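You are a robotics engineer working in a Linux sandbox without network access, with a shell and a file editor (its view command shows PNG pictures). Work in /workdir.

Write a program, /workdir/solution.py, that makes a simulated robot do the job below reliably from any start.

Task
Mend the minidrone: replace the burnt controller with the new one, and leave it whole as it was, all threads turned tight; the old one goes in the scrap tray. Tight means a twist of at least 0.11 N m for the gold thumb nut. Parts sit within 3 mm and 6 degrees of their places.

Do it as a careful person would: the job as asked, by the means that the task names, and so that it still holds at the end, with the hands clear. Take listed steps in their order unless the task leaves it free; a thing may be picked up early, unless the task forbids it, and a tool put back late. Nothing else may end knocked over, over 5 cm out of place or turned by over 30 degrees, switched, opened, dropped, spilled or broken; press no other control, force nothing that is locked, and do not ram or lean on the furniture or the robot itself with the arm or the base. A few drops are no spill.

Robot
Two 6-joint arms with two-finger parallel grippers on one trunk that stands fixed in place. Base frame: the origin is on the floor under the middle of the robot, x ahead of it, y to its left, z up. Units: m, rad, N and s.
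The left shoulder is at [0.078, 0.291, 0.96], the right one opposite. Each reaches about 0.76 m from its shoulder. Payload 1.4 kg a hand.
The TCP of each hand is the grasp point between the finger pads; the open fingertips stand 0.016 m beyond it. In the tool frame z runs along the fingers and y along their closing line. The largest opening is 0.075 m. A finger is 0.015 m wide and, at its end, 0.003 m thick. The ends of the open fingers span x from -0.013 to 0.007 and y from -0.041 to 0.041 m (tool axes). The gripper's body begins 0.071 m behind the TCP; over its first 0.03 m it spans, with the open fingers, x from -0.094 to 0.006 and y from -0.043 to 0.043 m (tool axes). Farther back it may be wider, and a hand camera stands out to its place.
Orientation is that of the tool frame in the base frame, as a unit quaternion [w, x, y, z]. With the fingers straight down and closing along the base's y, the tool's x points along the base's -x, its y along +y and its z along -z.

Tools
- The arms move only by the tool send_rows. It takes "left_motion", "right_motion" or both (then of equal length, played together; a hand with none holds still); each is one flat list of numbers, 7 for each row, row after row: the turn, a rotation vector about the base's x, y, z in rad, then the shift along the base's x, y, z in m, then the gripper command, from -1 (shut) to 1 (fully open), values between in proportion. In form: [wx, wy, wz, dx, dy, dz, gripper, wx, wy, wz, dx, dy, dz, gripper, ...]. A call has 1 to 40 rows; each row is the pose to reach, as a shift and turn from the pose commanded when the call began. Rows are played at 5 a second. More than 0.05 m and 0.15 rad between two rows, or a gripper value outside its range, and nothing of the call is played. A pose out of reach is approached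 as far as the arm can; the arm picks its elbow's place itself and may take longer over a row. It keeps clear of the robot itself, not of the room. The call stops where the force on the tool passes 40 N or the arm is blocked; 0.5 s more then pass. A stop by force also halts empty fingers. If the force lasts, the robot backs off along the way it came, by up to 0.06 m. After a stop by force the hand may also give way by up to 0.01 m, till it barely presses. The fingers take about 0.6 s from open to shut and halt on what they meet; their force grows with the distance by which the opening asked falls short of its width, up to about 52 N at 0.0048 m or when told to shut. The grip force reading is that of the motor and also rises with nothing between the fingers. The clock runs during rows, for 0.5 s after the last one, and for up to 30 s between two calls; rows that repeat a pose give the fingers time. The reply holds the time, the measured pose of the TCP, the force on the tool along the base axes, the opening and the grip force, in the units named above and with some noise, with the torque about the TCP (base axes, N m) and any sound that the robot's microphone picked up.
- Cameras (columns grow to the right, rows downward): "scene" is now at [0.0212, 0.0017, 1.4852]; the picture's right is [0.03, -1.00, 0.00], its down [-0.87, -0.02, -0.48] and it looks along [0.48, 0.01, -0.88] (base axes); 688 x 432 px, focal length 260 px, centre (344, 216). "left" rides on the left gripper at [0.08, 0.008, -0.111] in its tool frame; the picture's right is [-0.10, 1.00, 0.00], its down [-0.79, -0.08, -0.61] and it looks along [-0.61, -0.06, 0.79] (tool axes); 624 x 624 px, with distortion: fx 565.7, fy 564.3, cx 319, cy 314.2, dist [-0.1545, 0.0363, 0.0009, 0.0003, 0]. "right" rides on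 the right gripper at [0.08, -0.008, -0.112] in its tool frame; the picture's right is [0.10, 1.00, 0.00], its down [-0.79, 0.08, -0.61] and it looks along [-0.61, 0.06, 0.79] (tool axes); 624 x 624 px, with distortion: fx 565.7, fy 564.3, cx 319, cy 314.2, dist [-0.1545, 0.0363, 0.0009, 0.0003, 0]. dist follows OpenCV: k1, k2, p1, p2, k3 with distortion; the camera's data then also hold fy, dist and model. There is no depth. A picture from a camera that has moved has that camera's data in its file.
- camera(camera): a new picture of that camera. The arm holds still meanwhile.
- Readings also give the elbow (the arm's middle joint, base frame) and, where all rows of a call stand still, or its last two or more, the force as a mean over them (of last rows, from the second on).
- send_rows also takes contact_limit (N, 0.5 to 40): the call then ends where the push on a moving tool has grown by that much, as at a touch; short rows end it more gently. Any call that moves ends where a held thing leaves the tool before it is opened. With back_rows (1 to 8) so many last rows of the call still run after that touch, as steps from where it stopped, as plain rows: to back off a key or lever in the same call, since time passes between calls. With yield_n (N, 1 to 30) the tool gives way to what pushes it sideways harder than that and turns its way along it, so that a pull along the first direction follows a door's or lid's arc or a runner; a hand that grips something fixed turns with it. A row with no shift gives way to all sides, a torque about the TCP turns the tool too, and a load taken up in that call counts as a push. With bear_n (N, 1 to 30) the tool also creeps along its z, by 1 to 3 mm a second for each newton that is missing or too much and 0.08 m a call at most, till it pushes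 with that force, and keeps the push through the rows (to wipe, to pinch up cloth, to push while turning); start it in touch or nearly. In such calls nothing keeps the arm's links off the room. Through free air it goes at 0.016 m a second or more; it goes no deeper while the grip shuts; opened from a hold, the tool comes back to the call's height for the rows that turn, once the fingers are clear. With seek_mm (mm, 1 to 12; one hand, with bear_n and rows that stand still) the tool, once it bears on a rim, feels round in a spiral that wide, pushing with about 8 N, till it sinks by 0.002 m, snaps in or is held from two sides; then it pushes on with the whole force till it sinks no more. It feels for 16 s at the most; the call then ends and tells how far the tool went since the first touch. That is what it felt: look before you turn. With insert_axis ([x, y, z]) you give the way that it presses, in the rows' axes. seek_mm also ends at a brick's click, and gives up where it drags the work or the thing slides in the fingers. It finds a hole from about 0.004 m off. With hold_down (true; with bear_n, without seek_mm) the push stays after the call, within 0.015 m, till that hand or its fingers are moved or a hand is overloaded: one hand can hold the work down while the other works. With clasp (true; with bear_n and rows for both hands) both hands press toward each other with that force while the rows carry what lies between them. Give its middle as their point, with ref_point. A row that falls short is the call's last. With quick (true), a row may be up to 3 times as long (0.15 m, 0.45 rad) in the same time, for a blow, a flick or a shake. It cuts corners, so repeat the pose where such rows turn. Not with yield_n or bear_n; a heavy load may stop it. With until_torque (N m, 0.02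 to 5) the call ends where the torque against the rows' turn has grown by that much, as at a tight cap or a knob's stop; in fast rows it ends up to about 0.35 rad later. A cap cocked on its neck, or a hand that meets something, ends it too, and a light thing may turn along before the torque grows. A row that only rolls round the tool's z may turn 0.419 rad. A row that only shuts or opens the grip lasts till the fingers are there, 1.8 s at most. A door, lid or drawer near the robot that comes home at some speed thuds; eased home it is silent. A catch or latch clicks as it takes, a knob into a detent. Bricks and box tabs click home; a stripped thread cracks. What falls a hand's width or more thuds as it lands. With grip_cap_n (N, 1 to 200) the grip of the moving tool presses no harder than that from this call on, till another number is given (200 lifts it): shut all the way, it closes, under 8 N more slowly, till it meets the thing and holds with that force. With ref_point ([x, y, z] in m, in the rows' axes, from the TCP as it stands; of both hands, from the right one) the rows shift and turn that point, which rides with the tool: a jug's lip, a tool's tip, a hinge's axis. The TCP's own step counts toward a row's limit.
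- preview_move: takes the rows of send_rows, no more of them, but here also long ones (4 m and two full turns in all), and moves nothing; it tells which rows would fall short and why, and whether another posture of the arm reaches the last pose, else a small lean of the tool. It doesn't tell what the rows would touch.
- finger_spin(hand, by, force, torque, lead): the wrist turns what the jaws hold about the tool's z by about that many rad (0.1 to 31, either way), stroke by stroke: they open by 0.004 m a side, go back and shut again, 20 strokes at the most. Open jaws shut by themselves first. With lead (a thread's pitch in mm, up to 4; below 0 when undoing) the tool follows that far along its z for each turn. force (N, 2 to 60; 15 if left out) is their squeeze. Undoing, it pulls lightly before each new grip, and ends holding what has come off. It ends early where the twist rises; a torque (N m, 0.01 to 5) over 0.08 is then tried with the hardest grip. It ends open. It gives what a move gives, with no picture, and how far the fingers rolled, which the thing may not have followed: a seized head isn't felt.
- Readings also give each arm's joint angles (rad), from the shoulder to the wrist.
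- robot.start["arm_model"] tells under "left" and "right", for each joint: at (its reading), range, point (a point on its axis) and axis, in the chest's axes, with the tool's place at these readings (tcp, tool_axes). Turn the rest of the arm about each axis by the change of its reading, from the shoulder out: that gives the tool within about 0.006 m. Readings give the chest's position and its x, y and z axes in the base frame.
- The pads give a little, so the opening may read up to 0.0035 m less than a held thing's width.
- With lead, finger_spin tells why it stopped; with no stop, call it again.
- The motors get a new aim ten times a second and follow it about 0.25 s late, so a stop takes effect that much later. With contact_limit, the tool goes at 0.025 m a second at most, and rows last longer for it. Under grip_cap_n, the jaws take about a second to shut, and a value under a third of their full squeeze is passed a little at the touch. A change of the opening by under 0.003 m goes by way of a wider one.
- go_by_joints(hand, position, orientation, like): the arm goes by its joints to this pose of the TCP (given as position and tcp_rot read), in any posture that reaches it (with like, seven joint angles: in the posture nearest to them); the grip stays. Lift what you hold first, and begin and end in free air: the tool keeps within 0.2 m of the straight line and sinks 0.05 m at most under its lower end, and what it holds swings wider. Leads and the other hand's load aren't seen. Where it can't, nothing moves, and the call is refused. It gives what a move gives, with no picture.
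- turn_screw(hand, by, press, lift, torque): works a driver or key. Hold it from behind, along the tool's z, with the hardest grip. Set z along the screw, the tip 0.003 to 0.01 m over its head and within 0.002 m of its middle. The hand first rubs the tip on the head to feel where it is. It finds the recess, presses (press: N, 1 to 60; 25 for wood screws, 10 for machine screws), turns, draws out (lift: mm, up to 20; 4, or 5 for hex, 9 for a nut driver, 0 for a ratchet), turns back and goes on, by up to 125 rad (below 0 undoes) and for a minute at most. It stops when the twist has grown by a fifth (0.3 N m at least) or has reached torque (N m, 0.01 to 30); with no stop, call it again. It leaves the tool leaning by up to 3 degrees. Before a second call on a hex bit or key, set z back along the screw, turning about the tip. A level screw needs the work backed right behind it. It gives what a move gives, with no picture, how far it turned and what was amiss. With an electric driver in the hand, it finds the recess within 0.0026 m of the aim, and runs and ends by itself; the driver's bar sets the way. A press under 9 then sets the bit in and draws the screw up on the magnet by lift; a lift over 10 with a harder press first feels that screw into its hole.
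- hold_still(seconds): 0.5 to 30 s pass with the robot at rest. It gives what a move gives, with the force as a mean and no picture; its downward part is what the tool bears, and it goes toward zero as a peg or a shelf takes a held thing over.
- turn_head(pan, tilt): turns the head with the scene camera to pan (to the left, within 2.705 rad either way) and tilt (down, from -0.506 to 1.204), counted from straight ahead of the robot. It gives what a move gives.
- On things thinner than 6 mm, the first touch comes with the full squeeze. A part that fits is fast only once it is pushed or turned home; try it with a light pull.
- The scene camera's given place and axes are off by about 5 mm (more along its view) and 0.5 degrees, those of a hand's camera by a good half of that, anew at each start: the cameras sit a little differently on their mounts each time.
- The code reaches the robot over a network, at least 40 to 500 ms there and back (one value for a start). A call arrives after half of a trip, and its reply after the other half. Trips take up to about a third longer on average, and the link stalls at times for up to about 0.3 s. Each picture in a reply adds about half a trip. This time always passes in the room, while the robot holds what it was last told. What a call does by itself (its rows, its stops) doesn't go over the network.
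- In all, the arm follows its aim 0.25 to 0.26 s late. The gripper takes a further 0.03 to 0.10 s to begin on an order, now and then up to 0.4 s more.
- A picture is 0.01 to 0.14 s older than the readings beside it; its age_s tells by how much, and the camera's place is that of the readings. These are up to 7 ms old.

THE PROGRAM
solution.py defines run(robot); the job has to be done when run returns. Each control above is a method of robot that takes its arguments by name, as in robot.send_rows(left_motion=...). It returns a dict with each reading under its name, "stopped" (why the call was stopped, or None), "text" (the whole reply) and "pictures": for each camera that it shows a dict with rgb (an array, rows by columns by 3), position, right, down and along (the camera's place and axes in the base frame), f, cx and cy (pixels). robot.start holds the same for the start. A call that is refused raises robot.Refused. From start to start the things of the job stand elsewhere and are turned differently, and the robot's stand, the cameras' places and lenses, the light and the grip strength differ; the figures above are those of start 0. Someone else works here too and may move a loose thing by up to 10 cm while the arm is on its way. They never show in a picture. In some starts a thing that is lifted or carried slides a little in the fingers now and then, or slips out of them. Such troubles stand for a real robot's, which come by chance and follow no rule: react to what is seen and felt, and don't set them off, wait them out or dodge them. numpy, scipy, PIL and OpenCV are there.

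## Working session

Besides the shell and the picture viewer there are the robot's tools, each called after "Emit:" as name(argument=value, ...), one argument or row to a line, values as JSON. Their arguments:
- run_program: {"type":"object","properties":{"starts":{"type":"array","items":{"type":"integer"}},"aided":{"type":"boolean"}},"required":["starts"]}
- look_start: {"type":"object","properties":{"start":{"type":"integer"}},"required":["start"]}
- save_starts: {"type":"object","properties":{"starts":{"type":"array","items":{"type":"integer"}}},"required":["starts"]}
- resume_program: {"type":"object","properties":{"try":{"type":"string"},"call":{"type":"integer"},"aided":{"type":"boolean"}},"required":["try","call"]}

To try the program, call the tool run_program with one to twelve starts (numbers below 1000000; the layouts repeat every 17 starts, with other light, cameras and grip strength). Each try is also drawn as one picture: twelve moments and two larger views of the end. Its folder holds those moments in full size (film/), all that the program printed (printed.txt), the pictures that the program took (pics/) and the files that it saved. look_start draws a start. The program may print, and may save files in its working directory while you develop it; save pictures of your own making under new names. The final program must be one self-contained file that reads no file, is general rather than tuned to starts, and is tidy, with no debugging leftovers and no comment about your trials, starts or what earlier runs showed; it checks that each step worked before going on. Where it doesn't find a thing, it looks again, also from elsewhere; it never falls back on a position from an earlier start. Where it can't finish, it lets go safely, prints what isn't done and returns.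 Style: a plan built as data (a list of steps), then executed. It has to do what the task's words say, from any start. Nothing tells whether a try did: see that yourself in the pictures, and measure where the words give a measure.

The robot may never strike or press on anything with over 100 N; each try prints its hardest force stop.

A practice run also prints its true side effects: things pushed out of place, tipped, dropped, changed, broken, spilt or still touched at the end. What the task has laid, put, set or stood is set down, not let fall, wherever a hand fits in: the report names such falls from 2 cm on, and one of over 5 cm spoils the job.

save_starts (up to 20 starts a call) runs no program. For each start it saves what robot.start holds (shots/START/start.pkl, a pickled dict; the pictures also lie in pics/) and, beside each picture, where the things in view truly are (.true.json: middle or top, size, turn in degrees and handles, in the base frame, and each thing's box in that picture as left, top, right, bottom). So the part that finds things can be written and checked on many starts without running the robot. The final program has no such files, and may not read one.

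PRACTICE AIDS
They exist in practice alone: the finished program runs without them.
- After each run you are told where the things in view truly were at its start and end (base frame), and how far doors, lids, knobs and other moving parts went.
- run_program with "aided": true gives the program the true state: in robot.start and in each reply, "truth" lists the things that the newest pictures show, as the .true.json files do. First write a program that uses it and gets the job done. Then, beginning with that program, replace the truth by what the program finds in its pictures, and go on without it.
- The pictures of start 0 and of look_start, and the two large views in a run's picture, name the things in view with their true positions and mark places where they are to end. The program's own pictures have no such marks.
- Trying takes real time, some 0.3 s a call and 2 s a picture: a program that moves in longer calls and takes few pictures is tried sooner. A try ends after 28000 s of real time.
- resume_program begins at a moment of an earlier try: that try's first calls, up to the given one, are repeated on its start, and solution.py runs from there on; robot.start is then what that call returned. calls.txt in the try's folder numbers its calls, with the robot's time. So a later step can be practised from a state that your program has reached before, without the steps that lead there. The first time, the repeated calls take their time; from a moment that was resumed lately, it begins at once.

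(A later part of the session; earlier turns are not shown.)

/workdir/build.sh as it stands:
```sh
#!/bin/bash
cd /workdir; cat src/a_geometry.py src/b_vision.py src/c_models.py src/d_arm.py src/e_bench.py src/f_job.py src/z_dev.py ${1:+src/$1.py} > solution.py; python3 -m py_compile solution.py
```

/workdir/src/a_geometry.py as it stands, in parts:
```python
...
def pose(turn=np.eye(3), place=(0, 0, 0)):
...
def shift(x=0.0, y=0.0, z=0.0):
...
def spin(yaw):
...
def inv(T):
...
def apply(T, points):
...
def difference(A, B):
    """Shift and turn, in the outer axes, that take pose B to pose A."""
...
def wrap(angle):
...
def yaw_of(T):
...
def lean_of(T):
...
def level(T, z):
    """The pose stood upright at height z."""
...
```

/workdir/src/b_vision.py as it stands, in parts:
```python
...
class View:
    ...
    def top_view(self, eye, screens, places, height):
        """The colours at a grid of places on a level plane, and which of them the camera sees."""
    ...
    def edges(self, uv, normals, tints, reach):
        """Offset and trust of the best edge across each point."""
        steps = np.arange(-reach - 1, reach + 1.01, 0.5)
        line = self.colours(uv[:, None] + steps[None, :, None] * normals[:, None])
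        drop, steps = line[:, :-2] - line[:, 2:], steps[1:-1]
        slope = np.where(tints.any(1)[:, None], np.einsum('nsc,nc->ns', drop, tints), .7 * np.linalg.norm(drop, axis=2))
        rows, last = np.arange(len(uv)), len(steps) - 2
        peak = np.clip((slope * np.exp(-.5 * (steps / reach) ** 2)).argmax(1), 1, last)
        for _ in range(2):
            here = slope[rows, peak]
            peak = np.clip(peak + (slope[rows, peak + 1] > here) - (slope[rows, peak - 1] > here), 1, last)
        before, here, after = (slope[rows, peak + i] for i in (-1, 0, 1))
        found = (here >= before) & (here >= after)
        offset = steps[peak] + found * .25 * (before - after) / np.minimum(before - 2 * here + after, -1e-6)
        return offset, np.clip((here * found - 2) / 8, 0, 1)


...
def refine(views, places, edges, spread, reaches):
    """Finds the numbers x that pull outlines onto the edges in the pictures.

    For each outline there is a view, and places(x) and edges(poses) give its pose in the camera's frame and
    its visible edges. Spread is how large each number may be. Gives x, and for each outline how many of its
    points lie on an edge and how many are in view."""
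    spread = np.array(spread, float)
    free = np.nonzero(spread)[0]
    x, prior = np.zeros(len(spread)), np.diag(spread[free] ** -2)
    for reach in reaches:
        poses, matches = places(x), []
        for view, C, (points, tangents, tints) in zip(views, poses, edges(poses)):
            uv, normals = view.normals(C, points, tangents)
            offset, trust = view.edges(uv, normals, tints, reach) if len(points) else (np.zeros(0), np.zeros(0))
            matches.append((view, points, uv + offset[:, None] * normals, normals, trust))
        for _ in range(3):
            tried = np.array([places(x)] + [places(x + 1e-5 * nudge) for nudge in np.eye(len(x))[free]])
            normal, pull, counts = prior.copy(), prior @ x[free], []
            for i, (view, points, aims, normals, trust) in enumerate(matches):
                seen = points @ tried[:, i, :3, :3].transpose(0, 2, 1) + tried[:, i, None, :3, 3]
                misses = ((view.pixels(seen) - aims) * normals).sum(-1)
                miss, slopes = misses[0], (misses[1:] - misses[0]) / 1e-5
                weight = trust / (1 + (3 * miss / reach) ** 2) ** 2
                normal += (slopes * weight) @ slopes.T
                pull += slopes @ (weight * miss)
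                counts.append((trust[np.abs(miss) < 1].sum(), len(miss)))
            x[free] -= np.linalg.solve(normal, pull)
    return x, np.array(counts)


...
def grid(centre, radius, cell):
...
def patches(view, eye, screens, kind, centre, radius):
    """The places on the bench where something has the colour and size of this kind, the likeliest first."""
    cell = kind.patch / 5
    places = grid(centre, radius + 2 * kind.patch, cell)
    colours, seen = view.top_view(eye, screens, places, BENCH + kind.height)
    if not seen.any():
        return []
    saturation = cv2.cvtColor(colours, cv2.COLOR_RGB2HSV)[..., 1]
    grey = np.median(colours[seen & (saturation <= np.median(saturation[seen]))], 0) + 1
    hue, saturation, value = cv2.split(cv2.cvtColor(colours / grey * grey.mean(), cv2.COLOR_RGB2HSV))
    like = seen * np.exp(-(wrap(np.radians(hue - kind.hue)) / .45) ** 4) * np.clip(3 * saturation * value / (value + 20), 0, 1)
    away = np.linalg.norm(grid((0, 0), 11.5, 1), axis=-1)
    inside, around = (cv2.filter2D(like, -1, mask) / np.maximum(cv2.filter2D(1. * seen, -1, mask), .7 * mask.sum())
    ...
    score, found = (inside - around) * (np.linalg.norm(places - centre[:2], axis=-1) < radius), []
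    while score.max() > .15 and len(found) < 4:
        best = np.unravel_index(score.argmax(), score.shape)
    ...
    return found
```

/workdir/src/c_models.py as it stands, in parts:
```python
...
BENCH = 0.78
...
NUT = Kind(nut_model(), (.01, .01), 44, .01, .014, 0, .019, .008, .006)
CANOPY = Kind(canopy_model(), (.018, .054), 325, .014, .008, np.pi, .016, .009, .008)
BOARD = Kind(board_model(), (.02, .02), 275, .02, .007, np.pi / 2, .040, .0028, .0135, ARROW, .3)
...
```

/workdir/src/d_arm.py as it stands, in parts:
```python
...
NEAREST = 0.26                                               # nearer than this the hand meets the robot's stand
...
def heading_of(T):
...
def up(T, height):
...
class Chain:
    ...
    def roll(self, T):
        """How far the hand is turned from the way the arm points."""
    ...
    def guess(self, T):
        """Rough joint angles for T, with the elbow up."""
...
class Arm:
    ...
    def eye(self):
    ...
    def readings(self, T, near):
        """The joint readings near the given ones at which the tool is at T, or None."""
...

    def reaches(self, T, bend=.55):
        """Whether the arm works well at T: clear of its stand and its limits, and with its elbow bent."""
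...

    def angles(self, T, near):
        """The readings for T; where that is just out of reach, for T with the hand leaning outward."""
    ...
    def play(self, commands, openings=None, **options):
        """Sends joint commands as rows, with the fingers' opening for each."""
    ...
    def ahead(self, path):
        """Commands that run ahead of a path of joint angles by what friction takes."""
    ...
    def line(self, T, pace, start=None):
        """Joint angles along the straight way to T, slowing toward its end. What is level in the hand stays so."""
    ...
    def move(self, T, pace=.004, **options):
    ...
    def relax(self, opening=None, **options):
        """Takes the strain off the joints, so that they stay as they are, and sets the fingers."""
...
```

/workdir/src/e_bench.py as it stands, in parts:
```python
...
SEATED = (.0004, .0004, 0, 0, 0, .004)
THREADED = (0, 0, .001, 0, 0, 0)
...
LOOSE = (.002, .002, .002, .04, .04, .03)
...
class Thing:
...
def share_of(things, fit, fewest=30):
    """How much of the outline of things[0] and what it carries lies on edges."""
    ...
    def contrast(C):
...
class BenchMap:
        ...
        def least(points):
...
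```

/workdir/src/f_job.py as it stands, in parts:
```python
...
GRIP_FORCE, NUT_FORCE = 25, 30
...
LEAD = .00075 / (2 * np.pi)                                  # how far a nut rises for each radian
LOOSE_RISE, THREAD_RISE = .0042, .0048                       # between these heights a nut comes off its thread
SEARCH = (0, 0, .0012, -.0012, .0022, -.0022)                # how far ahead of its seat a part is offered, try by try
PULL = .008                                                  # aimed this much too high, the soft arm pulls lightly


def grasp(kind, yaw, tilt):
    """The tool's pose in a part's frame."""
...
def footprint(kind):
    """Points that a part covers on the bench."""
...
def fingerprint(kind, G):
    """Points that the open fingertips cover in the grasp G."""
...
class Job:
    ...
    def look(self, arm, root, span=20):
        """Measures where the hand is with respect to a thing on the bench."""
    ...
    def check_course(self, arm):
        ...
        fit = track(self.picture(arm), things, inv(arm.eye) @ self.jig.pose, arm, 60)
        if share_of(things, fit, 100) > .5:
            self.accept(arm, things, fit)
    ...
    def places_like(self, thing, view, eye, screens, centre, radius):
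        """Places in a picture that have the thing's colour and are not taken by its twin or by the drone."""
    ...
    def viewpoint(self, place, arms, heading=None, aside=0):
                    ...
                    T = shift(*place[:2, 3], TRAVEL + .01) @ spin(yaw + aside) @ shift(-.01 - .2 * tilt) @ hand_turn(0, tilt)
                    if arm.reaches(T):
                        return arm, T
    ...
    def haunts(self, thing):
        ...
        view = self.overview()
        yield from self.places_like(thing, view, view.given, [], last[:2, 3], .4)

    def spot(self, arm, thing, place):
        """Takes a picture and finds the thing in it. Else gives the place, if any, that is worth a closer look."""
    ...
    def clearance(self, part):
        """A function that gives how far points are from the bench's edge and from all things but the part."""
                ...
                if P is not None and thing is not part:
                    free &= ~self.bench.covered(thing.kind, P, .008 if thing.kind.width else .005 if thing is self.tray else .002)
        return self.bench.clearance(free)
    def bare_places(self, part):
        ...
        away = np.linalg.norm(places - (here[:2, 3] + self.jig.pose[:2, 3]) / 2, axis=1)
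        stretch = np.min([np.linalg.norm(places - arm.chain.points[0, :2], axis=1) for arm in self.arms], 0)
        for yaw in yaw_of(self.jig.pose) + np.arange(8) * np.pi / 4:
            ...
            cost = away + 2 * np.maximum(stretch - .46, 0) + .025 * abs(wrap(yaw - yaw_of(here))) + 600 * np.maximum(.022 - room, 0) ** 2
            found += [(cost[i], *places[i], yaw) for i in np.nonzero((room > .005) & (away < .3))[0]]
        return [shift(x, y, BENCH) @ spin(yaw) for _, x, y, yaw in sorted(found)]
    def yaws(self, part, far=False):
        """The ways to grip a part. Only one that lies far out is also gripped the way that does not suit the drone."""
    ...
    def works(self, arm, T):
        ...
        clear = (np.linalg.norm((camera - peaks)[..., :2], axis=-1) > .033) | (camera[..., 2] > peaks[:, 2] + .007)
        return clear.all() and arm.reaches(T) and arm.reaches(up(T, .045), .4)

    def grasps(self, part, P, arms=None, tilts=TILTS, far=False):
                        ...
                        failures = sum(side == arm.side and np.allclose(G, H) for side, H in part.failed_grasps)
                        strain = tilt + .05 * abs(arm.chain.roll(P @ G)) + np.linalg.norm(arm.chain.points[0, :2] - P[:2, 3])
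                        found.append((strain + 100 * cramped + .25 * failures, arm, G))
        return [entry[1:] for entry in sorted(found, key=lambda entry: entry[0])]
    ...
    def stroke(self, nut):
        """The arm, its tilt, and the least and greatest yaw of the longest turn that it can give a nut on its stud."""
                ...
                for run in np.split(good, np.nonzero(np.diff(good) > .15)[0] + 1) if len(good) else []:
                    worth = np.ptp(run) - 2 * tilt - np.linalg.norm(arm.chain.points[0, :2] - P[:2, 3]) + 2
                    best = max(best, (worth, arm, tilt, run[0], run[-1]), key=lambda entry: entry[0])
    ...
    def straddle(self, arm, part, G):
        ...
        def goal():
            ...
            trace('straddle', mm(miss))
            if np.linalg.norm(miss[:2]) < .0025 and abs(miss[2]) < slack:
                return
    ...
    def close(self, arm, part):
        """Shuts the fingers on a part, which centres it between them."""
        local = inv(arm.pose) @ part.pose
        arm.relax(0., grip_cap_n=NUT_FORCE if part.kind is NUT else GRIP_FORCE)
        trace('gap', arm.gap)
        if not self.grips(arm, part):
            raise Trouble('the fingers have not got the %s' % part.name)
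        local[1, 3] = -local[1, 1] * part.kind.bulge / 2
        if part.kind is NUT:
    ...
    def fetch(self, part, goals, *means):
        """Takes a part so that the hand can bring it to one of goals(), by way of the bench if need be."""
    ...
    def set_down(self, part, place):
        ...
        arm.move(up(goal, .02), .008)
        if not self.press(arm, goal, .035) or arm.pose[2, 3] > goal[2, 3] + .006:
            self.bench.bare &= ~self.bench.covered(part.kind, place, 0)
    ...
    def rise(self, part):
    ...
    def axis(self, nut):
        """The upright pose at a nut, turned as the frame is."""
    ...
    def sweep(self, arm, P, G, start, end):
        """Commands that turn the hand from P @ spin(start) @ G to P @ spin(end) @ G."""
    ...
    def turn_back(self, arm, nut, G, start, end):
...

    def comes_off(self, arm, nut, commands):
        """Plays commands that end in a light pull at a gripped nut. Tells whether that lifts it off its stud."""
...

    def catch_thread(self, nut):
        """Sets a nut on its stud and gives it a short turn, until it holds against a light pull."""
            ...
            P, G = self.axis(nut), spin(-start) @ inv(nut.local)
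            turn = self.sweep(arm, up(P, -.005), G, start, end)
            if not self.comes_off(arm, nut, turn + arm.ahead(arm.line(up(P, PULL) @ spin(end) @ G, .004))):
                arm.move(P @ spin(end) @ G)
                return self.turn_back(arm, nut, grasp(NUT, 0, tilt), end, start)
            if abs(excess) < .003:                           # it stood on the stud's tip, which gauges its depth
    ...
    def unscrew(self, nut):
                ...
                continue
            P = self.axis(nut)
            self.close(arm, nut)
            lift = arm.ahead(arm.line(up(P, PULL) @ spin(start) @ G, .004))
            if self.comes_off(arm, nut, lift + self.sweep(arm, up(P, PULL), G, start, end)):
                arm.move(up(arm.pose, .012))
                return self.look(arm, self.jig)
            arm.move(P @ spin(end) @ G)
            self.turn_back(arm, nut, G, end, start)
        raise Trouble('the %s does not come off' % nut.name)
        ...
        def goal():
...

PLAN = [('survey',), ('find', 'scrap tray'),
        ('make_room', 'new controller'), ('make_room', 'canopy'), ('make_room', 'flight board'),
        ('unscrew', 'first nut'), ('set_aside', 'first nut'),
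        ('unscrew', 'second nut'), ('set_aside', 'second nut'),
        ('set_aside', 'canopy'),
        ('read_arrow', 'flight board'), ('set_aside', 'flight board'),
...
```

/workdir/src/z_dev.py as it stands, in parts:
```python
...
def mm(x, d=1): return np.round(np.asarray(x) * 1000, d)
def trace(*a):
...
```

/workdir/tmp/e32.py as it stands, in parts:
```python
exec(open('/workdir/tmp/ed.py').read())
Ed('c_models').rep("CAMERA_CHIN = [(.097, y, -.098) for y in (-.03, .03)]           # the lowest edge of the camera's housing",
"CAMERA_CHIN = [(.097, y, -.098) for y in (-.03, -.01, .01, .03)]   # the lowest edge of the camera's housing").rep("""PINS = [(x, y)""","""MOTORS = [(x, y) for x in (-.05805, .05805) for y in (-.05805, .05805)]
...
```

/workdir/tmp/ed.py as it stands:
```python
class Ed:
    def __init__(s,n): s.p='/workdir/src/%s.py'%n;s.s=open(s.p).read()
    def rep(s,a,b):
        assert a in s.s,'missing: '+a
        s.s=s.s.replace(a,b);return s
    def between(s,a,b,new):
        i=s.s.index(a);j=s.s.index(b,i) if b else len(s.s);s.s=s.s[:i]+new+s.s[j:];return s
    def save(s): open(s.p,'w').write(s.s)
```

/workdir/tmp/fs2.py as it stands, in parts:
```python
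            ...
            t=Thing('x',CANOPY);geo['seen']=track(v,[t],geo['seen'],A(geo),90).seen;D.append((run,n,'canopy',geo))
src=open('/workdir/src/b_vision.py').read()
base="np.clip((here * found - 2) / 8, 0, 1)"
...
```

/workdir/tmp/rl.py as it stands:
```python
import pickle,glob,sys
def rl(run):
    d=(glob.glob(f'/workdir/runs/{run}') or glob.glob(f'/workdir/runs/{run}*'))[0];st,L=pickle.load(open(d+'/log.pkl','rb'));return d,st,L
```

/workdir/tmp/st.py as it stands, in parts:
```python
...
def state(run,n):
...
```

```bash
cd /workdir && cp -r src old/src_031 && cat > tmp/e33.py <<'EOF'
exec(open('/workdir/tmp/ed.py').read())
e=Ed('b_vision')
e.rep("""        return offset, np.clip((here * found - 2) / 8, 0, 1)""","""        light = np.minimum((line.mean((1, 2)) + 30) / 160, 1)
        return offset, np.clip((here * found / light - 2) / 8, 0, 1)""")
e.rep("counts.append((trust[np.abs(miss) < 1].sum(), len(miss)))","counts.append((np.minimum(1.6 * trust, 1)[np.abs(miss) < 1].sum(), len(miss)))")
e.between("    cell = kind.patch / 5","    while score.max()","""    def contrast(colours):
        hue, saturation, value = cv2.split(cv2.cvtColor(colours, cv2.COLOR_RGB2HSV))
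        like = seen * np.exp(-(wrap(np.radians(hue - kind.hue)) / .45) ** 4) * np.minimum(3 * saturation * value / (value + 20), 1)
        away = np.linalg.norm(grid((0, 0), 11.5, 1), axis=-1)
        inside, around = (cv2.filter2D(like, -1, mask) / np.maximum(cv2.filter2D(1. * seen, -1, mask), .7 * mask.sum())
                          for mask in (np.clip(6 - away, 0, 1), 1. * (np.abs(away - 9) < 2)))
        return (inside - around) * (np.linalg.norm(places - centre[:2], axis=-1) < radius)

    places, found = grid(centre, radius + 2 * kind.patch, kind.patch / 5), []
    colours, seen = view.top_view(eye, screens, places, BENCH + kind.height)
    if not seen.any():
        return found
    saturation = cv2.cvtColor(colours, cv2.COLOR_RGB2HSV)[..., 1]
    grey = np.median(colours[seen & (saturation <= np.median(saturation[seen]))], 0) + 1
    score = np.maximum(contrast(colours), contrast(colours / grey * grey.mean()))
""")
e.rep("while score.max() > .15 and","while score.max() > .12 and")
e.save()
Ed('c_models').rep("np.pi, .016, .009, .008)","np.pi, .016, .009, .008, sure=.4)").save()
e=Ed('d_arm')
e.between("    def reaches(self, T","    def angles","""    def bend(self, T):
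        \"\"\"How far the elbow is bent at T; nought where the arm is too near its stand or its limits.\"\"\"
        if T[0, 3] < NEAREST or abs(self.chain.roll(T)) > 2.1:
            return 0
        q = self.readings(T, self.chain.guess(T))
        return q[2] if q is not None and self.room(q) > (.09 if self.anchors else .18) else 0

    def distance(self, places):
        return np.linalg.norm(places[..., :2] - self.chain.points[0, :2], axis=-1)

""")
e.save()
e=Ed('f_job')
e.rep("if arm.reaches(T):","if arm.bend(T) > .55:")
e.rep("clear.all() and arm.reaches(T) and arm.reaches(up(T, .045), .4)","clear.all() and arm.bend(T) > .55 and arm.bend(up(T, .045)) > .4")
e.rep("if share_of(things, fit, 100) > .5:","if share_of(things, fit, 100) > .5 and fit.counts[1, 0] > 15:")
e.rep(".005 if thing is self.tray else .002",".012 if thing is self.tray else .002")
e.between("        stretch = np.min([","            found += [(cost","""        mover = part.base if isinstance(part.base, Arm) else min(self.arms, key=lambda arm: arm.distance(here[:3, 3]))
        nearest = np.min([arm.distance(places) for arm in self.arms], 0)
        effort = away + 2 * np.maximum(nearest - .46, 0) + np.maximum(mover.distance(places) - .48, 0)
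        for yaw in yaw_of(self.jig.pose) + np.arange(8) * np.pi / 4:
            room = least(places[:, None] + apply(spin(yaw), points)[:, :2])
            cost = effort + .025 * abs(wrap(yaw - yaw_of(here))) + 900 * np.maximum(.022 - room, 0) ** 2
""")
e.rep("""                        strain = tilt + .05 * abs(arm.chain.roll(P @ G)) + np.linalg.norm(arm.chain.points[0, :2] - P[:2, 3])
""","""                        strain = tilt + .05 * abs(arm.chain.roll(P @ G)) + arm.distance(P[:3, 3]) + max(0, .95 - arm.bend(P @ G))
""")
e.rep("np.linalg.norm(arm.chain.points[0, :2] - P[:2, 3]) + 2","arm.distance(P[:3, 3]) + 2")
e.rep("""        yield from self.places_like(thing, view, view.given, [], last[:2, 3], .4)
""","""        yield from self.places_like(thing, view, view.given, [], last[:2, 3], .4)
        yield from (self.jig.pose @ spin(angle) @ shift(.19) for angle in np.arange(8) * np.pi / 4)
""")
e.rep("""\"\"\"Where to look for a thing: where it was last, then round about, then wherever the head sees its colour.\"\"\"""","""\"\"\"Where to look for a thing: where it was last, near there, where the head sees its colour, round the jig.\"\"\"""")
e.rep("if np.linalg.norm(miss[:2]) < .0025 and abs","if np.linalg.norm(miss[:2]) < (.0025 if root is self.jig else .004) and abs")
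e.rep("arm.pose[2, 3] > goal[2, 3] + .006:","arm.pose[2, 3] > goal[2, 3] + .012:")
e.rep("""        local = inv(arm.pose) @ part.pose
        arm.relax(0., grip_cap_n=NUT_FORCE if part.kind is NUT else GRIP_FORCE)
""","""        arm.relax(0., grip_cap_n=NUT_FORCE if part.kind is NUT else GRIP_FORCE)
""").rep("""        local[1, 3] = -local""","""        local = inv(arm.pose) @ part.pose
        local[1, 3] = -local""")
e.rep("""LOOSE_RISE, THREAD_RISE = .0042, .0048""","""LOOSE_RISE, THREAD_RISE = .0044, .0048""")
e.rep("""PULL = .008                                                  # aimed this much too high, the soft arm pulls lightly
""","")
e.between("    def comes_off(","    def catch_thread","""    def comes_off(self, arm, nut, turn):
        \"\"\"Turns a gripped nut and lifts it a little. Tells whether that takes it off its stud. If not, the drone
        has come along and is put back.\"\"\"
        def height():
            self.look(arm, self.jig)
            return (inv(self.frame.pose) @ arm.pose)[2, 3]

        free = False
        try:
            arm.play(turn, quick=True)
            arm.relax()
            before, start, known = height(), arm.pose, (arm.offsets, arm.anchors)
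            for aim in np.arange(.003, .014, .002):
                arm.move(up(start, aim))
                if arm.pose[2, 3] > start[2, 3] + .0025:
                    break
            lift = arm.pose[2, 3] - start[2, 3]
            self.frame.play = LOOSE
            gain = height() - before
            free = gain > .0015
            trace('pulled', mm(self.rise(nut)), 'lift', mm(lift), 'gain', mm(gain))
            arm.offsets, arm.anchors = known
            for step in range(0 if free else 7):
                arm.move(shift(*spin(2 * step)[:2, 0] * .001 * min(step, 3), -.002 - .001 * step) @ start)
                trace('put back', mm(difference(arm.pose, start)[:3]))
                if arm.pose[2, 3] < start[2, 3] + .001:
                    break
        finally:
            self.frame.local, self.frame.play = self.frame.seat, SEATED
            if not free:
                nut.base, nut.local, nut.play = self.frame, up(nut.seat, THREAD_RISE), THREADED
        return free

""")
e.rep("""            turn = self.sweep(arm, up(P, -.005), G, start, end)
            if not self.comes_off(arm, nut, turn + arm.ahead(arm.line(up(P, PULL) @ spin(end) @ G, .004))):
                arm.move(P @ spin(end) @ G)
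""","""            if not self.comes_off(arm, nut, self.sweep(arm, up(P, -.005), G, start, end)):
""")
e.between("            P = self.axis(nut)\n            self.close(arm, nut)","            self.turn_back(arm, nut, G, end, start)","""            P = self.axis(nut)
            self.close(arm, nut)
            if self.comes_off(arm, nut, self.sweep(arm, up(P, .001), G, start, end)):
                arm.move(up(arm.pose, .015))
                return self.look(arm, self.jig)
""")
e.rep("('find', 'scrap tray'),\n","('find', 'new controller'), ('find', 'scrap tray'),\n")
e.save()
EOF
python3 tmp/e33.py && python3 tmp/pt.py && cat > tmp/dry.py <<'EOF'
"""dry run of the choices with perfect execution"""
exec(open('/workdir/tmp/st.py').read())
class Dry(Job):
    def find(s,thing,arms=None): return s.arms[0]
    def pick(s,arm,part,G):
        P=part.pose;s.out.append(' %s %s t%.2f b%.2f'%(part.name[:5],arm.side[0],np.pi-lean_of(G),arm.bend(P@G)));arm.q=arm.readings(P@G,arm.chain.guess(P@G));part.base,part.local=arm,inv(G)
    def set_down(s,part,place):
        arm=part.base;G=inv(part.local);room=s.clearance(part)(np.r_[apply(place,footprint(part.kind)),apply(place,fingerprint(part.kind,G))])
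        s.out.append('>(%d,%d) room%d b%.2f r%.2f|'%(*mm(place[:2,3]-s.jig.pose[:2,3],0),room*1e3,arm.bend(place@G),min(a.distance(place[:3,3]) for a in s.arms)));part.base,part.local,part.berth=None,place,None
    def unscrew(s,nut):
        arm,tilt,a,b=nut.stroke=s.stroke(nut);s.pick(arm,nut,spin(b)@grasp(NUT,0,tilt));nut.local=nut.local@spin(heading_of(inv(nut.local))-np.pi/2)
    def read_arrow(s,b):
        b.local=b.seat=b.seat@spin(np.pi*(s.jig.pose[0,0]<0));old,new=s.named['burnt controller'],s.named['new controller'];old.local=old.seat=new.seat=level(b.seat,old.seat[2,3])
    def scrap(s,part):
        turns=[spin(eighth*np.pi/4) for eighth in (2,6,0,4,1,3,5,7)]
        g=s.fetch(part,lambda:[s.tray.pose@shift(z=.004)@t for t in turns]);part.base,part.local=s.tray,np.eye(4);s.out.append('|\n    ')
    def fit(s,part): s.fetch(part,lambda:[s.frame.pose@part.seat]);part.base,part.local=s.frame,part.seat;s.out.append('|')
    def screw_on(s,nut):
        arm,tilt,_,start=nut.stroke;s.fetch(nut,lambda:[s.frame.pose@nut.seat@spin(start-yaw) for yaw in s.yaws(nut)],[arm],[tilt]);nut.base,nut.local=s.frame,nut.seat;s.out.append('|')
    def withdraw(s): pass
for run in sys.argv[1:]:
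    d,st,L=rl(run);n=[e['n'] for e in L if e['kind']=='step'][1];job=state(run,n);job.__class__=Dry;job.out=[];t0=time.time()
    tr={t['name']:t for t in st['truth'] if 'centre' in t};off=job.jig.pose[:2,3]-tr['minidrone frame']['centre'][:2]
    job.tray.local=shift(*(off+tr['scrap tray']['centre'][:2]),BENCH);c=tr['new controller'];Y=spin(np.radians(c['yaw']+90))
    job.named['new controller'].local=shift(*(off+c['centre'][:2]),BENCH)@Y@shift(y=-.0035)
    for a in job.arms: a.anchors=[(a.home,np.zeros(9))]
    try:
        for action,*names in PLAN[1:]: getattr(job,action)(*(job.named[x] for x in names))
    except Trouble as t: job.out.append('  !!!! %s'%t)
    print(run,tr['minidrone frame']['centre'][:2],'%.0fs'%(time.time()-t0),'\n    ',''.join(job.out),flush=True)
EOF
python3 tmp/dry.py 029_start0 031_start18 029_start2 031_start20 029_start4 031_start21 029_start5 029_start6 029_start7 029_start8 031_start26 031_start27 031_start28 029_start12 031_start30 031_start31 031_start32 031_start33
```

```text
028_start0 [103.5 203.  152. ] [110. 103.  92.] [11]
028_start12 [ 52.  147.   80.5] [62. 71. 60.] [6, 247]
028_start2 [ 89.5 210.  147. ] [117.  118.5 100. ] [16, 709]
028_start4 [ 78.  180.  103.5] [86. 79. 64.] [13]
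028_start5 [ 87.5 196.  153. ] [102.  103.5 100. ] [8]
028_start6 [215. 247. 233.] [173. 172. 166.] [7, 205]
028_start7 [ 88.  186.5 117. ] [84.  81.5 71. ] [17, 598]
028_start8 [ 75.  195.5 122.5] [102.  99.  87.] [3]
031_start18 [118.5 229.5 177.5] [119. 118. 111.] [9]
031_start20 [ 74. 175. 118.] [95. 84. 75.] [15, 580]
031_start21 [163. 230. 195.] [153. 150. 129.] [2, 325, 380]
031_start26 [209.5 246.  217. ] [175. 167. 153.] [21, 496, 471]
031_start27 [201.  222.5 210. ] [175. 167. 149.] [585, 16, 236]
031_start28 [ 61. 167. 104.] [66.5 76.5 71. ] [5]
031_start30 [ 67. 189. 116.] [86. 96. 84.] [5, 644]
031_start31 [106.5 190.  137.5] [99. 89. 79.] [12]
031_start32 [ 88.5 191.  134.5] [88. 86. 76.] [3]
031_start33 [ 60. 164.  97.] [74. 80. 69.] [4]
029_start0 [0.484, 0.06] 7s 
      first l t0.42 b0.80>(-104,-9) room12 b1.88 r0.41| secon l t0.26 b1.01>(-112,39) room12 b1.89 r0.38| canop l t0.22 b0.89>(-103,-145) room8 b0.93 r0.39| fligh l t0.22 b0.96>(95,169) room12 b0.66 r0.53| burnt l t0.22 b0.99|
     new c r t0.22 b1.62>(-23,-144) room20 b1.31 r0.46| new c l t0.42 b0.95| fligh l t0.32 b1.00| canop l t0.22 b0.93| first l t0.42 b1.88| secon l t0.26 b1.89|
031_start18 [0.384, -0.04] 4s 
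      first r t0.26 b1.52>(111,-193) room22 b1.36 r0.45| secon l t0.26 b1.21>(89,143) room20 b1.38 r0.47| canop r t0.22 b1.46>(-57,-160) room20 b2.20 r0.30| fligh r t0.22 b1.51>(95,-129) room19 b1.37 r0.45| burnt l t0.22 b1.18|
     new c r t0.22 b1.81| fligh r t0.22 b1.37| canop r t0.22 b2.20| first r t0.26 b1.49| secon l t0.26 b1.38|
029_start2 [0.434, -0.04] 4s 
      first l t0.26 b1.01>(-104,15) room12 b1.66 r0.40| secon r t0.26 b1.23>(-103,-105) room12 b2.16 r0.32| canop r t0.22 b1.17>(57,-160) room24 b1.36 r0.45| fligh r t0.22 b1.22>(-6,-240) room19 b1.87 r0.37| burnt l t0.22 b0.94|
     new c r t0.22 b2.22>(-39,-144) room23 b1.90 r0.36| new c l t0.50 b0.94| fligh r t0.22 b1.87| canop r t0.22 b1.36| first l t0.26 b1.66| secon r t0.26 b2.16|
031_start20 [0.434, -0.04] 4s 
      first r t0.26 b1.20>(72,-120) room19 b1.14 r0.48| secon l t0.26 b0.97>(-112,24) room16 b1.70 r0.40| canop r t0.22 b1.13>(-88,-160) room20 b2.11 r0.32| fligh r t0.22 b1.18>(64,-200) room19 b1.32 r0.46| burnt l t0.22 b0.86|
     new c r t0.22 b1.66| fligh r t0.22 b1.32| canop r t0.22 b2.11| first r t0.26 b1.27| secon l t0.26 b1.70|
029_start4 [0.534, 0.11] 23s 
      first l t0.50 b0.75>(-112,-16) room16 b1.94 r0.42| secon l t0.42 b0.88>(-104,48) room12 b1.97 r0.40| canop l t0.50 b0.88>(-104,-232) room12 b0.83 r0.41| fligh l t0.42 b0.88>(-96,-120) room12 b1.48 r0.48| burnt l t0.42 b0.91|
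     new c r t0.22 b1.24>(-24,-200) room20 b0.85 r0.50| new c l t0.50 b0.66| fligh l t0.42 b1.48| canop l t0.50 b0.83| first l t0.50 b1.94| secon l t0.42 b1.97|
031_start21 [0.534, 0.11] 39s 
      first l t0.50 b0.77>(-104,-24) room12 b1.93 r0.42| secon l t0.26 b0.88>(-104,24) room12 b1.77 r0.40| canop l t0.42 b0.91>(-63,-120) room16 b1.28 r0.50| fligh l t0.42 b0.98>(103,128) room16 b0.72 r0.58| burnt l t0.32 b0.92|
     new c r t0.22 b1.27>(-71,-192) room20 b1.33 r0.46| new c l t0.42 b0.82| fligh l t0.50 b0.98| canop l t0.32 b1.11| first l t0.50 b1.93| secon l t0.26 b1.77|
029_start5 [0.434, 0.01] 4s 
      first r t0.26 b1.12>(72,-192) room16 b1.32 r0.46| secon l t0.26 b1.22>(-104,8) room12 b1.82 r0.39| canop l t0.22 b1.14>(104,160) room20 b1.02 r0.49| fligh l t0.22 b1.19>(-88,-128) room16 b1.00 r0.34| burnt l t0.22 b1.21|
     new c r t0.22 b1.81>(0,-136) room20 b1.69 r0.41| new c l t0.50 b0.78| fligh r t0.22 b1.99| canop l t0.22 b1.02| first r t0.26 b1.45| secon l t0.26 b1.82|
029_start6 [0.484, -0.09] 5s 
      first r t0.26 b1.08>(-112,-16) room16 b1.91 r0.38| secon r t0.34 b0.85>(-112,80) room16 b1.66 r0.43| canop r t0.22 b1.02>(-48,-160) room20 b1.74 r0.39| fligh r t0.22 b1.08>(-9,-264) room23 b1.49 r0.43| burnt r t0.42 b1.27|
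     new c r t0.22 b1.10>(32,-136) room24 b1.17 r0.47| new c r t0.22 b1.21| fligh r t0.22 b1.49| canop r t0.22 b1.74| first r t0.26 b1.91| secon r t0.34 b1.66|
029_start7 [0.384, 0.01] 5s 
      first r t0.26 b1.31>(95,-121) room23 b1.06 r0.48| secon l t0.26 b1.40>(-112,9) room16 b1.95 r0.36| canop l t0.22 b1.33>(106,175) room20 b1.29 r0.46| fligh l t0.22 b1.38>(-81,-127) room20 b1.12 r0.32| burnt l t0.22 b1.40|
     new c r t0.22 b1.82>(7,-136) room20 b1.80 r0.39| new c l t0.50 b0.96| fligh r t0.22 b2.13| canop l t0.22 b1.29| first r t0.26 b1.32| secon l t0.26 b1.95|
029_start8 [0.434, 0.11] 7s 
      first l t0.26 b1.24>(-105,-103) room12 b1.75 r0.40| secon l t0.26 b1.50>(-104,25) room12 b2.17 r0.32| canop l t0.22 b1.47>(105,159) room23 b1.09 r0.48| fligh l t0.22 b1.52>(39,-120) room14 b0.76 r0.51| burnt l t0.22 b1.54|
     new c r t0.22 b1.85>(-41,-144) room20 b1.59 r0.43| new c l t0.22 b1.16| fligh l t0.32 b0.95| canop l t0.22 b1.09| first l t0.26 b1.75| secon l t0.26 b2.17|
031_start26 [0.434, -0.04] 5s 
      first r t0.26 b1.40>(-96,-120) room16 b2.13 r0.30| secon r t0.26 b1.04>(-104,40) room12 b1.79 r0.39| canop r t0.22 b1.34>(-32,-160) room20 b1.98 r0.34| fligh r t0.22 b1.39>(48,-232) room24 b1.61 r0.41| burnt l t0.22 b0.96|
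     new c r t0.22 b1.32| fligh r t0.22 b1.61| canop r t0.22 b1.98| first r t0.26 b2.27| secon r t0.26 b1.79|
031_start27 [0.434, -0.04] 5s 
      first r t0.26 b1.36>(95,-185) room20 b1.27 r0.46| secon l t0.26 b1.10>(-104,41) room12 b1.82 r0.39| canop r t0.22 b1.29>(71,-128) room20 b1.40 r0.46| fligh r t0.22 b1.34>(-73,-208) room20 b2.21 r0.30| burnt l t0.22 b1.06|
     new c r t0.22 b1.82>(-41,-136) room16 b2.01 r0.35| new c l t0.50 b0.65| fligh r t0.22 b2.21| canop r t0.22 b1.40| first r t0.26 b1.41| secon l t0.26 b1.82|
031_start28 [0.434, 0.01] 5s 
      first r t0.26 b1.10>(39,-120) room19 b1.38 r0.46| secon l t0.26 b1.18>(-104,25) room12 b1.87 r0.38| canop l t0.22 b1.10>(121,143) room21 b0.70 r0.52| fligh l t0.22 b1.16>(114,239) room16 b1.01 r0.49| burnt l t0.22 b1.18|
     new c l t0.50 b1.06| fligh l t0.22 b1.01| canop l t0.22 b0.70| first r t0.26 b1.46| secon l t0.26 b1.87|
029_start12 [0.384, 0.06] 4s 
      first l t0.26 b1.36>(-104,-24) room12 b2.05 r0.34| secon l t0.26 b1.67>(104,192) room20 b1.49 r0.43| canop l t0.22 b1.62>(128,96) room24 b1.23 r0.47| fligh l t0.22 b1.67>(-72,-128) room20 b1.47 r0.34| burnt l t0.22 b1.68|
     new c r t0.22 b1.92| fligh r t0.22 b2.04| canop l t0.22 b1.23| first l t0.26 b2.05| secon l t0.26 b1.66|
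031_start30 [0.384, -0.09] 5s 
      first r t0.26 b1.78>(95,-160) room20 b1.60 r0.41| secon r t0.26 b1.53>(120,24) room16 b0.91 r0.49| canop r t0.22 b1.75>(120,-72) room16 b1.34 r0.45| fligh r t0.22 b1.79>(15,-216) room24 b2.03 r0.33| burnt r t0.22 b1.81|
     new c r t0.22 b2.46>(23,-136) room24 b1.98 r0.35| new c r t0.22 b1.95| fligh r t0.22 b2.03| canop r t0.22 b1.34| first r t0.26 b1.73| secon r t0.26 b1.20|
031_start31 [0.484, 0.06] 9s 
      first l t0.50 b0.80>(-104,-32) room12 b1.83 r0.43| secon l t0.26 b0.97>(-104,88) room8 b1.95 r0.37| canop l t0.32 b0.96>(-96,-160) room16 b0.89 r0.39| fligh l t0.22 b0.89>(88,152) room8 b0.66 r0.53| burnt l t0.22 b0.92|
     new c r t0.22 b1.11>(-24,-136) room20 b1.36 r0.46| new c l t0.50 b0.89| fligh l t0.32 b0.99| canop l t0.32 b0.89| first l t0.50 b1.83| secon l t0.26 b1.95|
031_start32 [0.434, 0.11] 5s 
      first l t0.26 b1.29>(-112,48) room16 b2.29 r0.30| secon l t0.26 b1.53>(-104,0) room12 b2.14 r0.33| canop l t0.22 b1.51>(-96,-160) room20 b1.47 r0.38| fligh l t0.22 b1.55>(104,128) room16 b1.22 r0.48| burnt l t0.22 b1.57|
     new c r t0.50 b1.64| fligh l t0.22 b1.22| canop l t0.22 b1.47| first l t0.26 b2.29| secon l t0.26 b2.14|
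031_start33 [0.484, 0.06] 44s 
      first l t0.42 b0.87>(-104,-112) room12 b1.50 r0.41| secon l t0.26 b1.10>(-104,32) room12 b1.90 r0.38| canop l t0.32 b1.13>(128,152) room8 b0.66 r0.56| fligh l t0.32 b1.18>(112,88) room8 b0.71 r0.55| burnt l t0.22 b1.10|
     new c l t0.42 b0.98| fligh l t0.42 b1.02| canop l t0.42 b1.00| first l t0.42 b1.50| secon l t0.26 b1.90|
```

```bash
cd /workdir && ./build.sh && python3 -c "import ast;ast.parse(open('solution.py').read())" && grep -n "reaches\b" solution.py | head
```

```text
222:def refine(views, places, edges, spread, reaches):
231:    for reach in reaches:
```

Emit:
run_program(
  starts=[21,18,34,38],
  aided=true,
)

```text
start 21: the program ran to its end; ended at 1293 s after 661 calls; force stops 0; side effects: none; picture: runs/032_start21/film.png
truly, at the start (base frame, m): new controller middle [0.502, -0.144, 0.784], turned -99.0 degrees; purple flight board middle [0.534, 0.11, 0.82], turned -90.0 degrees; canopy plate middle [0.534, 0.11, 0.842], turned -90.0 degrees; gold thumb nut middle [0.534, 0.152, 0.844], turned -90.0 degrees; gold thumb nut middle [0.534, 0.068, 0.844], turned -90.0 degrees; burnt controller middle [0.534, 0.114, 0.811], turned -90.0 degrees; scrap tray top [0.521, 0.282, 0.784], turned 90.0 degrees; scrap tray middle [0.521, 0.282, 0.794], turned -90.0 degrees; minidrone frame middle [0.534, 0.11, 0.815], turned -90.0 degrees
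truly, at the end (base frame, m): new controller middle [0.534, 0.113, 0.811], turned -90.0 degrees; purple flight board middle [0.534, 0.109, 0.82], turned -90.0 degrees; canopy plate middle [0.534, 0.11, 0.842], turned -90.0 degrees; gold thumb nut middle [0.534, 0.152, 0.844], turned 31.0 degrees; gold thumb nut middle [0.534, 0.068, 0.844], turned -50.0 degrees; burnt controller middle [0.521, 0.281, 0.788], turned 0.0 degrees; scrap tray top [0.521, 0.282, 0.784], turned 90.0 degrees; scrap tray middle [0.521, 0.282, 0.794], turned -90.0 degrees; minidrone frame middle [0.534, 0.11, 0.815], turned -90.0 degrees
truly, parts that move: arm switch turns from -16 (shut) to 16 (open) degrees: -16 at the start, -16 to -16 on the way, -16 at the end; transmitter model wheel turns from 0 (shut) to 360 (open) degrees: -0 at the start, -0 to -0 on the way, -0 at the end; beeper switch turns from -16 (shut) to 16 (open) degrees: -16 at the start, -16 to -16 on the way, -16 at the end
1293.4 n=661 MENDED []

start 18: the program ran to its end; ended at 1198 s after 602 calls; force stops 0; side effects: none; picture: runs/032_start18/film.png
truly, at the start (base frame, m): new controller middle [0.407, -0.203, 0.784], turned -63.0 degrees; purple flight board middle [0.384, -0.04, 0.82], turned -90.0 degrees; canopy plate middle [0.384, -0.04, 0.842], turned -90.0 degrees; gold thumb nut middle [0.384, 0.002, 0.844], turned -90.0 degrees; gold thumb nut middle [0.384, -0.082, 0.844], turned -90.0 degrees; burnt controller middle [0.384, -0.036, 0.811], turned -90.0 degrees; scrap tray top [0.371, 0.132, 0.784], turned 90.0 degrees; minidrone frame middle [0.384, -0.04, 0.815], turned -90.0 degrees; scrap tray middle [0.371, 0.132, 0.794], turned -90.0 degrees; orange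 left-turning propeller middle [0.576, -0.2, 0.783], turned -171.0 degrees; orange right-turning propeller middle [0.561, -0.342, 0.783], turned -134.0 degrees
truly, at the end (base frame, m): new controller middle [0.384, -0.036, 0.811], turned -91.0 degrees; purple flight board middle [0.384, -0.04, 0.82], turned -91.0 degrees; canopy plate middle [0.384, -0.04, 0.842], turned -90.0 degrees; gold thumb nut middle [0.384, 0.002, 0.844], turned 119.0 degrees; gold thumb nut middle [0.384, -0.082, 0.844], turned 140.0 degrees; burnt controller middle [0.369, 0.136, 0.788], turned 0.0 degrees; scrap tray top [0.371, 0.132, 0.784], turned 90.0 degrees; scrap tray middle [0.371, 0.132, 0.794], turned -90.0 degrees; orange right-turning propeller middle [0.561, -0.342, 0.783], turned -134.0 degrees; spare battery connector middle [0.613, -0.453, 0.784], turned 131.0 degrees; minidrone frame middle [0.384, -0.04, 0.815], turned -90.0 degrees; battery lead middle [0.626, -0.511, 0.79]; purple battery plug middle [0.639, -0.451, 0.784], turned 96.0 degrees; orange left-turning propeller middle [0.576, -0.2, 0.783], turned -171.0 degrees; battery lead middle [0.634, -0.511, 0.79]; purple flight battery middle [0.62, -0.595, 0.795], turned -92.0 degrees
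truly, parts that move: arm switch turns from -16 (shut) to 16 (open) degrees: -16 at the start, -16 to -16 on the way, -16 at the end; roll stick turns from 0 (shut) to 22 (open) degrees: -0 at the start, -0 to -0 on the way, -0 at the end; beeper switch turns from -16 (shut) to 16 (open) degrees: -16 at the start, -16 to -16 on the way, -16 at the end
Trouble: the arm stopped: stopped in row 10 (right hand): the held thing left the tool; the commanded pose is now the measured one.
Trouble: the arm stopped: stopped in row 14 (right hand): the held thing left the tool; the commanded pose is now the measured one.
Trouble: the arm stopped: stopped in row 10 (right hand): the held thing left the tool; the commanded pose is now the measured one.
1197.8 n=602 MENDED []

start 34: the program ran to its end; ended at 1045 s after 527 calls; force stops 0; side effects: none; picture: runs/032_start34/film.png
truly, at the start (base frame, m): new controller middle [0.442, -0.155, 0.784], turned -41.0 degrees; purple flight board middle [0.484, 0.06, 0.82], turned -90.0 degrees; canopy plate middle [0.484, 0.06, 0.842], turned -90.0 degrees; gold thumb nut middle [0.484, 0.102, 0.844], turned -90.0 degrees; gold thumb nut middle [0.484, 0.018, 0.844], turned -90.0 degrees; burnt controller middle [0.484, 0.064, 0.811], turned -90.0 degrees; scrap tray top [0.471, 0.232, 0.784], turned 90.0 degrees; minidrone frame middle [0.484, 0.06, 0.815], turned -90.0 degrees; scrap tray middle [0.471, 0.232, 0.794], turned -90.0 degrees
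truly, at the end (base frame, m): new controller middle [0.484, 0.064, 0.811], turned -90.0 degrees; purple flight board middle [0.484, 0.06, 0.82], turned -90.0 degrees; canopy plate middle [0.484, 0.06, 0.842], turned -90.0 degrees; gold thumb nut middle [0.484, 0.102, 0.844], turned 40.0 degrees; gold thumb nut middle [0.484, 0.018, 0.844], turned -23.0 degrees; burnt controller middle [0.466, 0.234, 0.788], turned 0.0 degrees; scrap tray top [0.471, 0.232, 0.784], turned 90.0 degrees; scrap tray middle [0.471, 0.232, 0.794], turned -90.0 degrees; minidrone frame middle [0.484, 0.06, 0.815], turned -90.0 degrees; capacitor middle [0.671, -0.351, 0.79], turned -170.0 degrees
truly, parts that move: transmitter model wheel turns from 0 (shut) to 360 (open) degrees: -0 at the start, -0 to -0 on the way, -0 at the end; beeper switch turns from -16 (shut) to 16 (open) degrees: -16 at the start, -16 to -16 on the way, -16 at the end
1044.7 n=527 MENDED []

start 38: the program ran to its end; ended at 1347 s after 716 calls; force stops 0; side effects: none; picture: runs/032_start38/film.png
truly, at the start (base frame, m): new controller middle [0.502, -0.144, 0.784], turned -99.0 degrees; purple flight board middle [0.534, 0.11, 0.82], turned -90.0 degrees; canopy plate middle [0.534, 0.11, 0.842], turned -90.0 degrees; gold thumb nut middle [0.534, 0.152, 0.844], turned -90.0 degrees; gold thumb nut middle [0.534, 0.068, 0.844], turned -90.0 degrees; burnt controller middle [0.534, 0.114, 0.811], turned -90.0 degrees; minidrone frame middle [0.534, 0.11, 0.815], turned -90.0 degrees; scrap tray middle [0.521, 0.282, 0.794], turned -90.0 degrees
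truly, at the end (base frame, m): new controller middle [0.534, 0.114, 0.811], turned -90.0 degrees; purple flight board middle [0.534, 0.11, 0.82], turned -90.0 degrees; canopy plate middle [0.533, 0.111, 0.842], turned -90.0 degrees; gold thumb nut middle [0.427, 0.136, 0.789], turned -102.0 degrees; gold thumb nut middle [0.509, 0.048, 0.798], turned -79.0 degrees; burnt controller middle [0.521, 0.282, 0.788], turned 0.0 degrees; scrap tray top [0.521, 0.282, 0.784], turned 90.0 degrees; scrap tray middle [0.521, 0.282, 0.794], turned -90.0 degrees; minidrone frame middle [0.534, 0.111, 0.815], turned -90.0 degrees
truly, parts that move: arm switch turns from -16 (shut) to 16 (open) degrees: -16 at the start, -16 to -16 on the way, -16 at the end; beeper switch turns from -16 (shut) to 16 (open) degrees: -16 at the start, -16 to -16 on the way, -16 at the end
Trouble: the flight board is not where it was.
Trouble: the first nut is not down and tight.
Trouble: the first nut is not where it was.
Trouble: the first nut is not where it was.
Trouble: the first nut is not where it was.
Trouble: the first nut is not where it was.
1347.2 n=716 UNDONE [('screw_on', 'first nut')]
```

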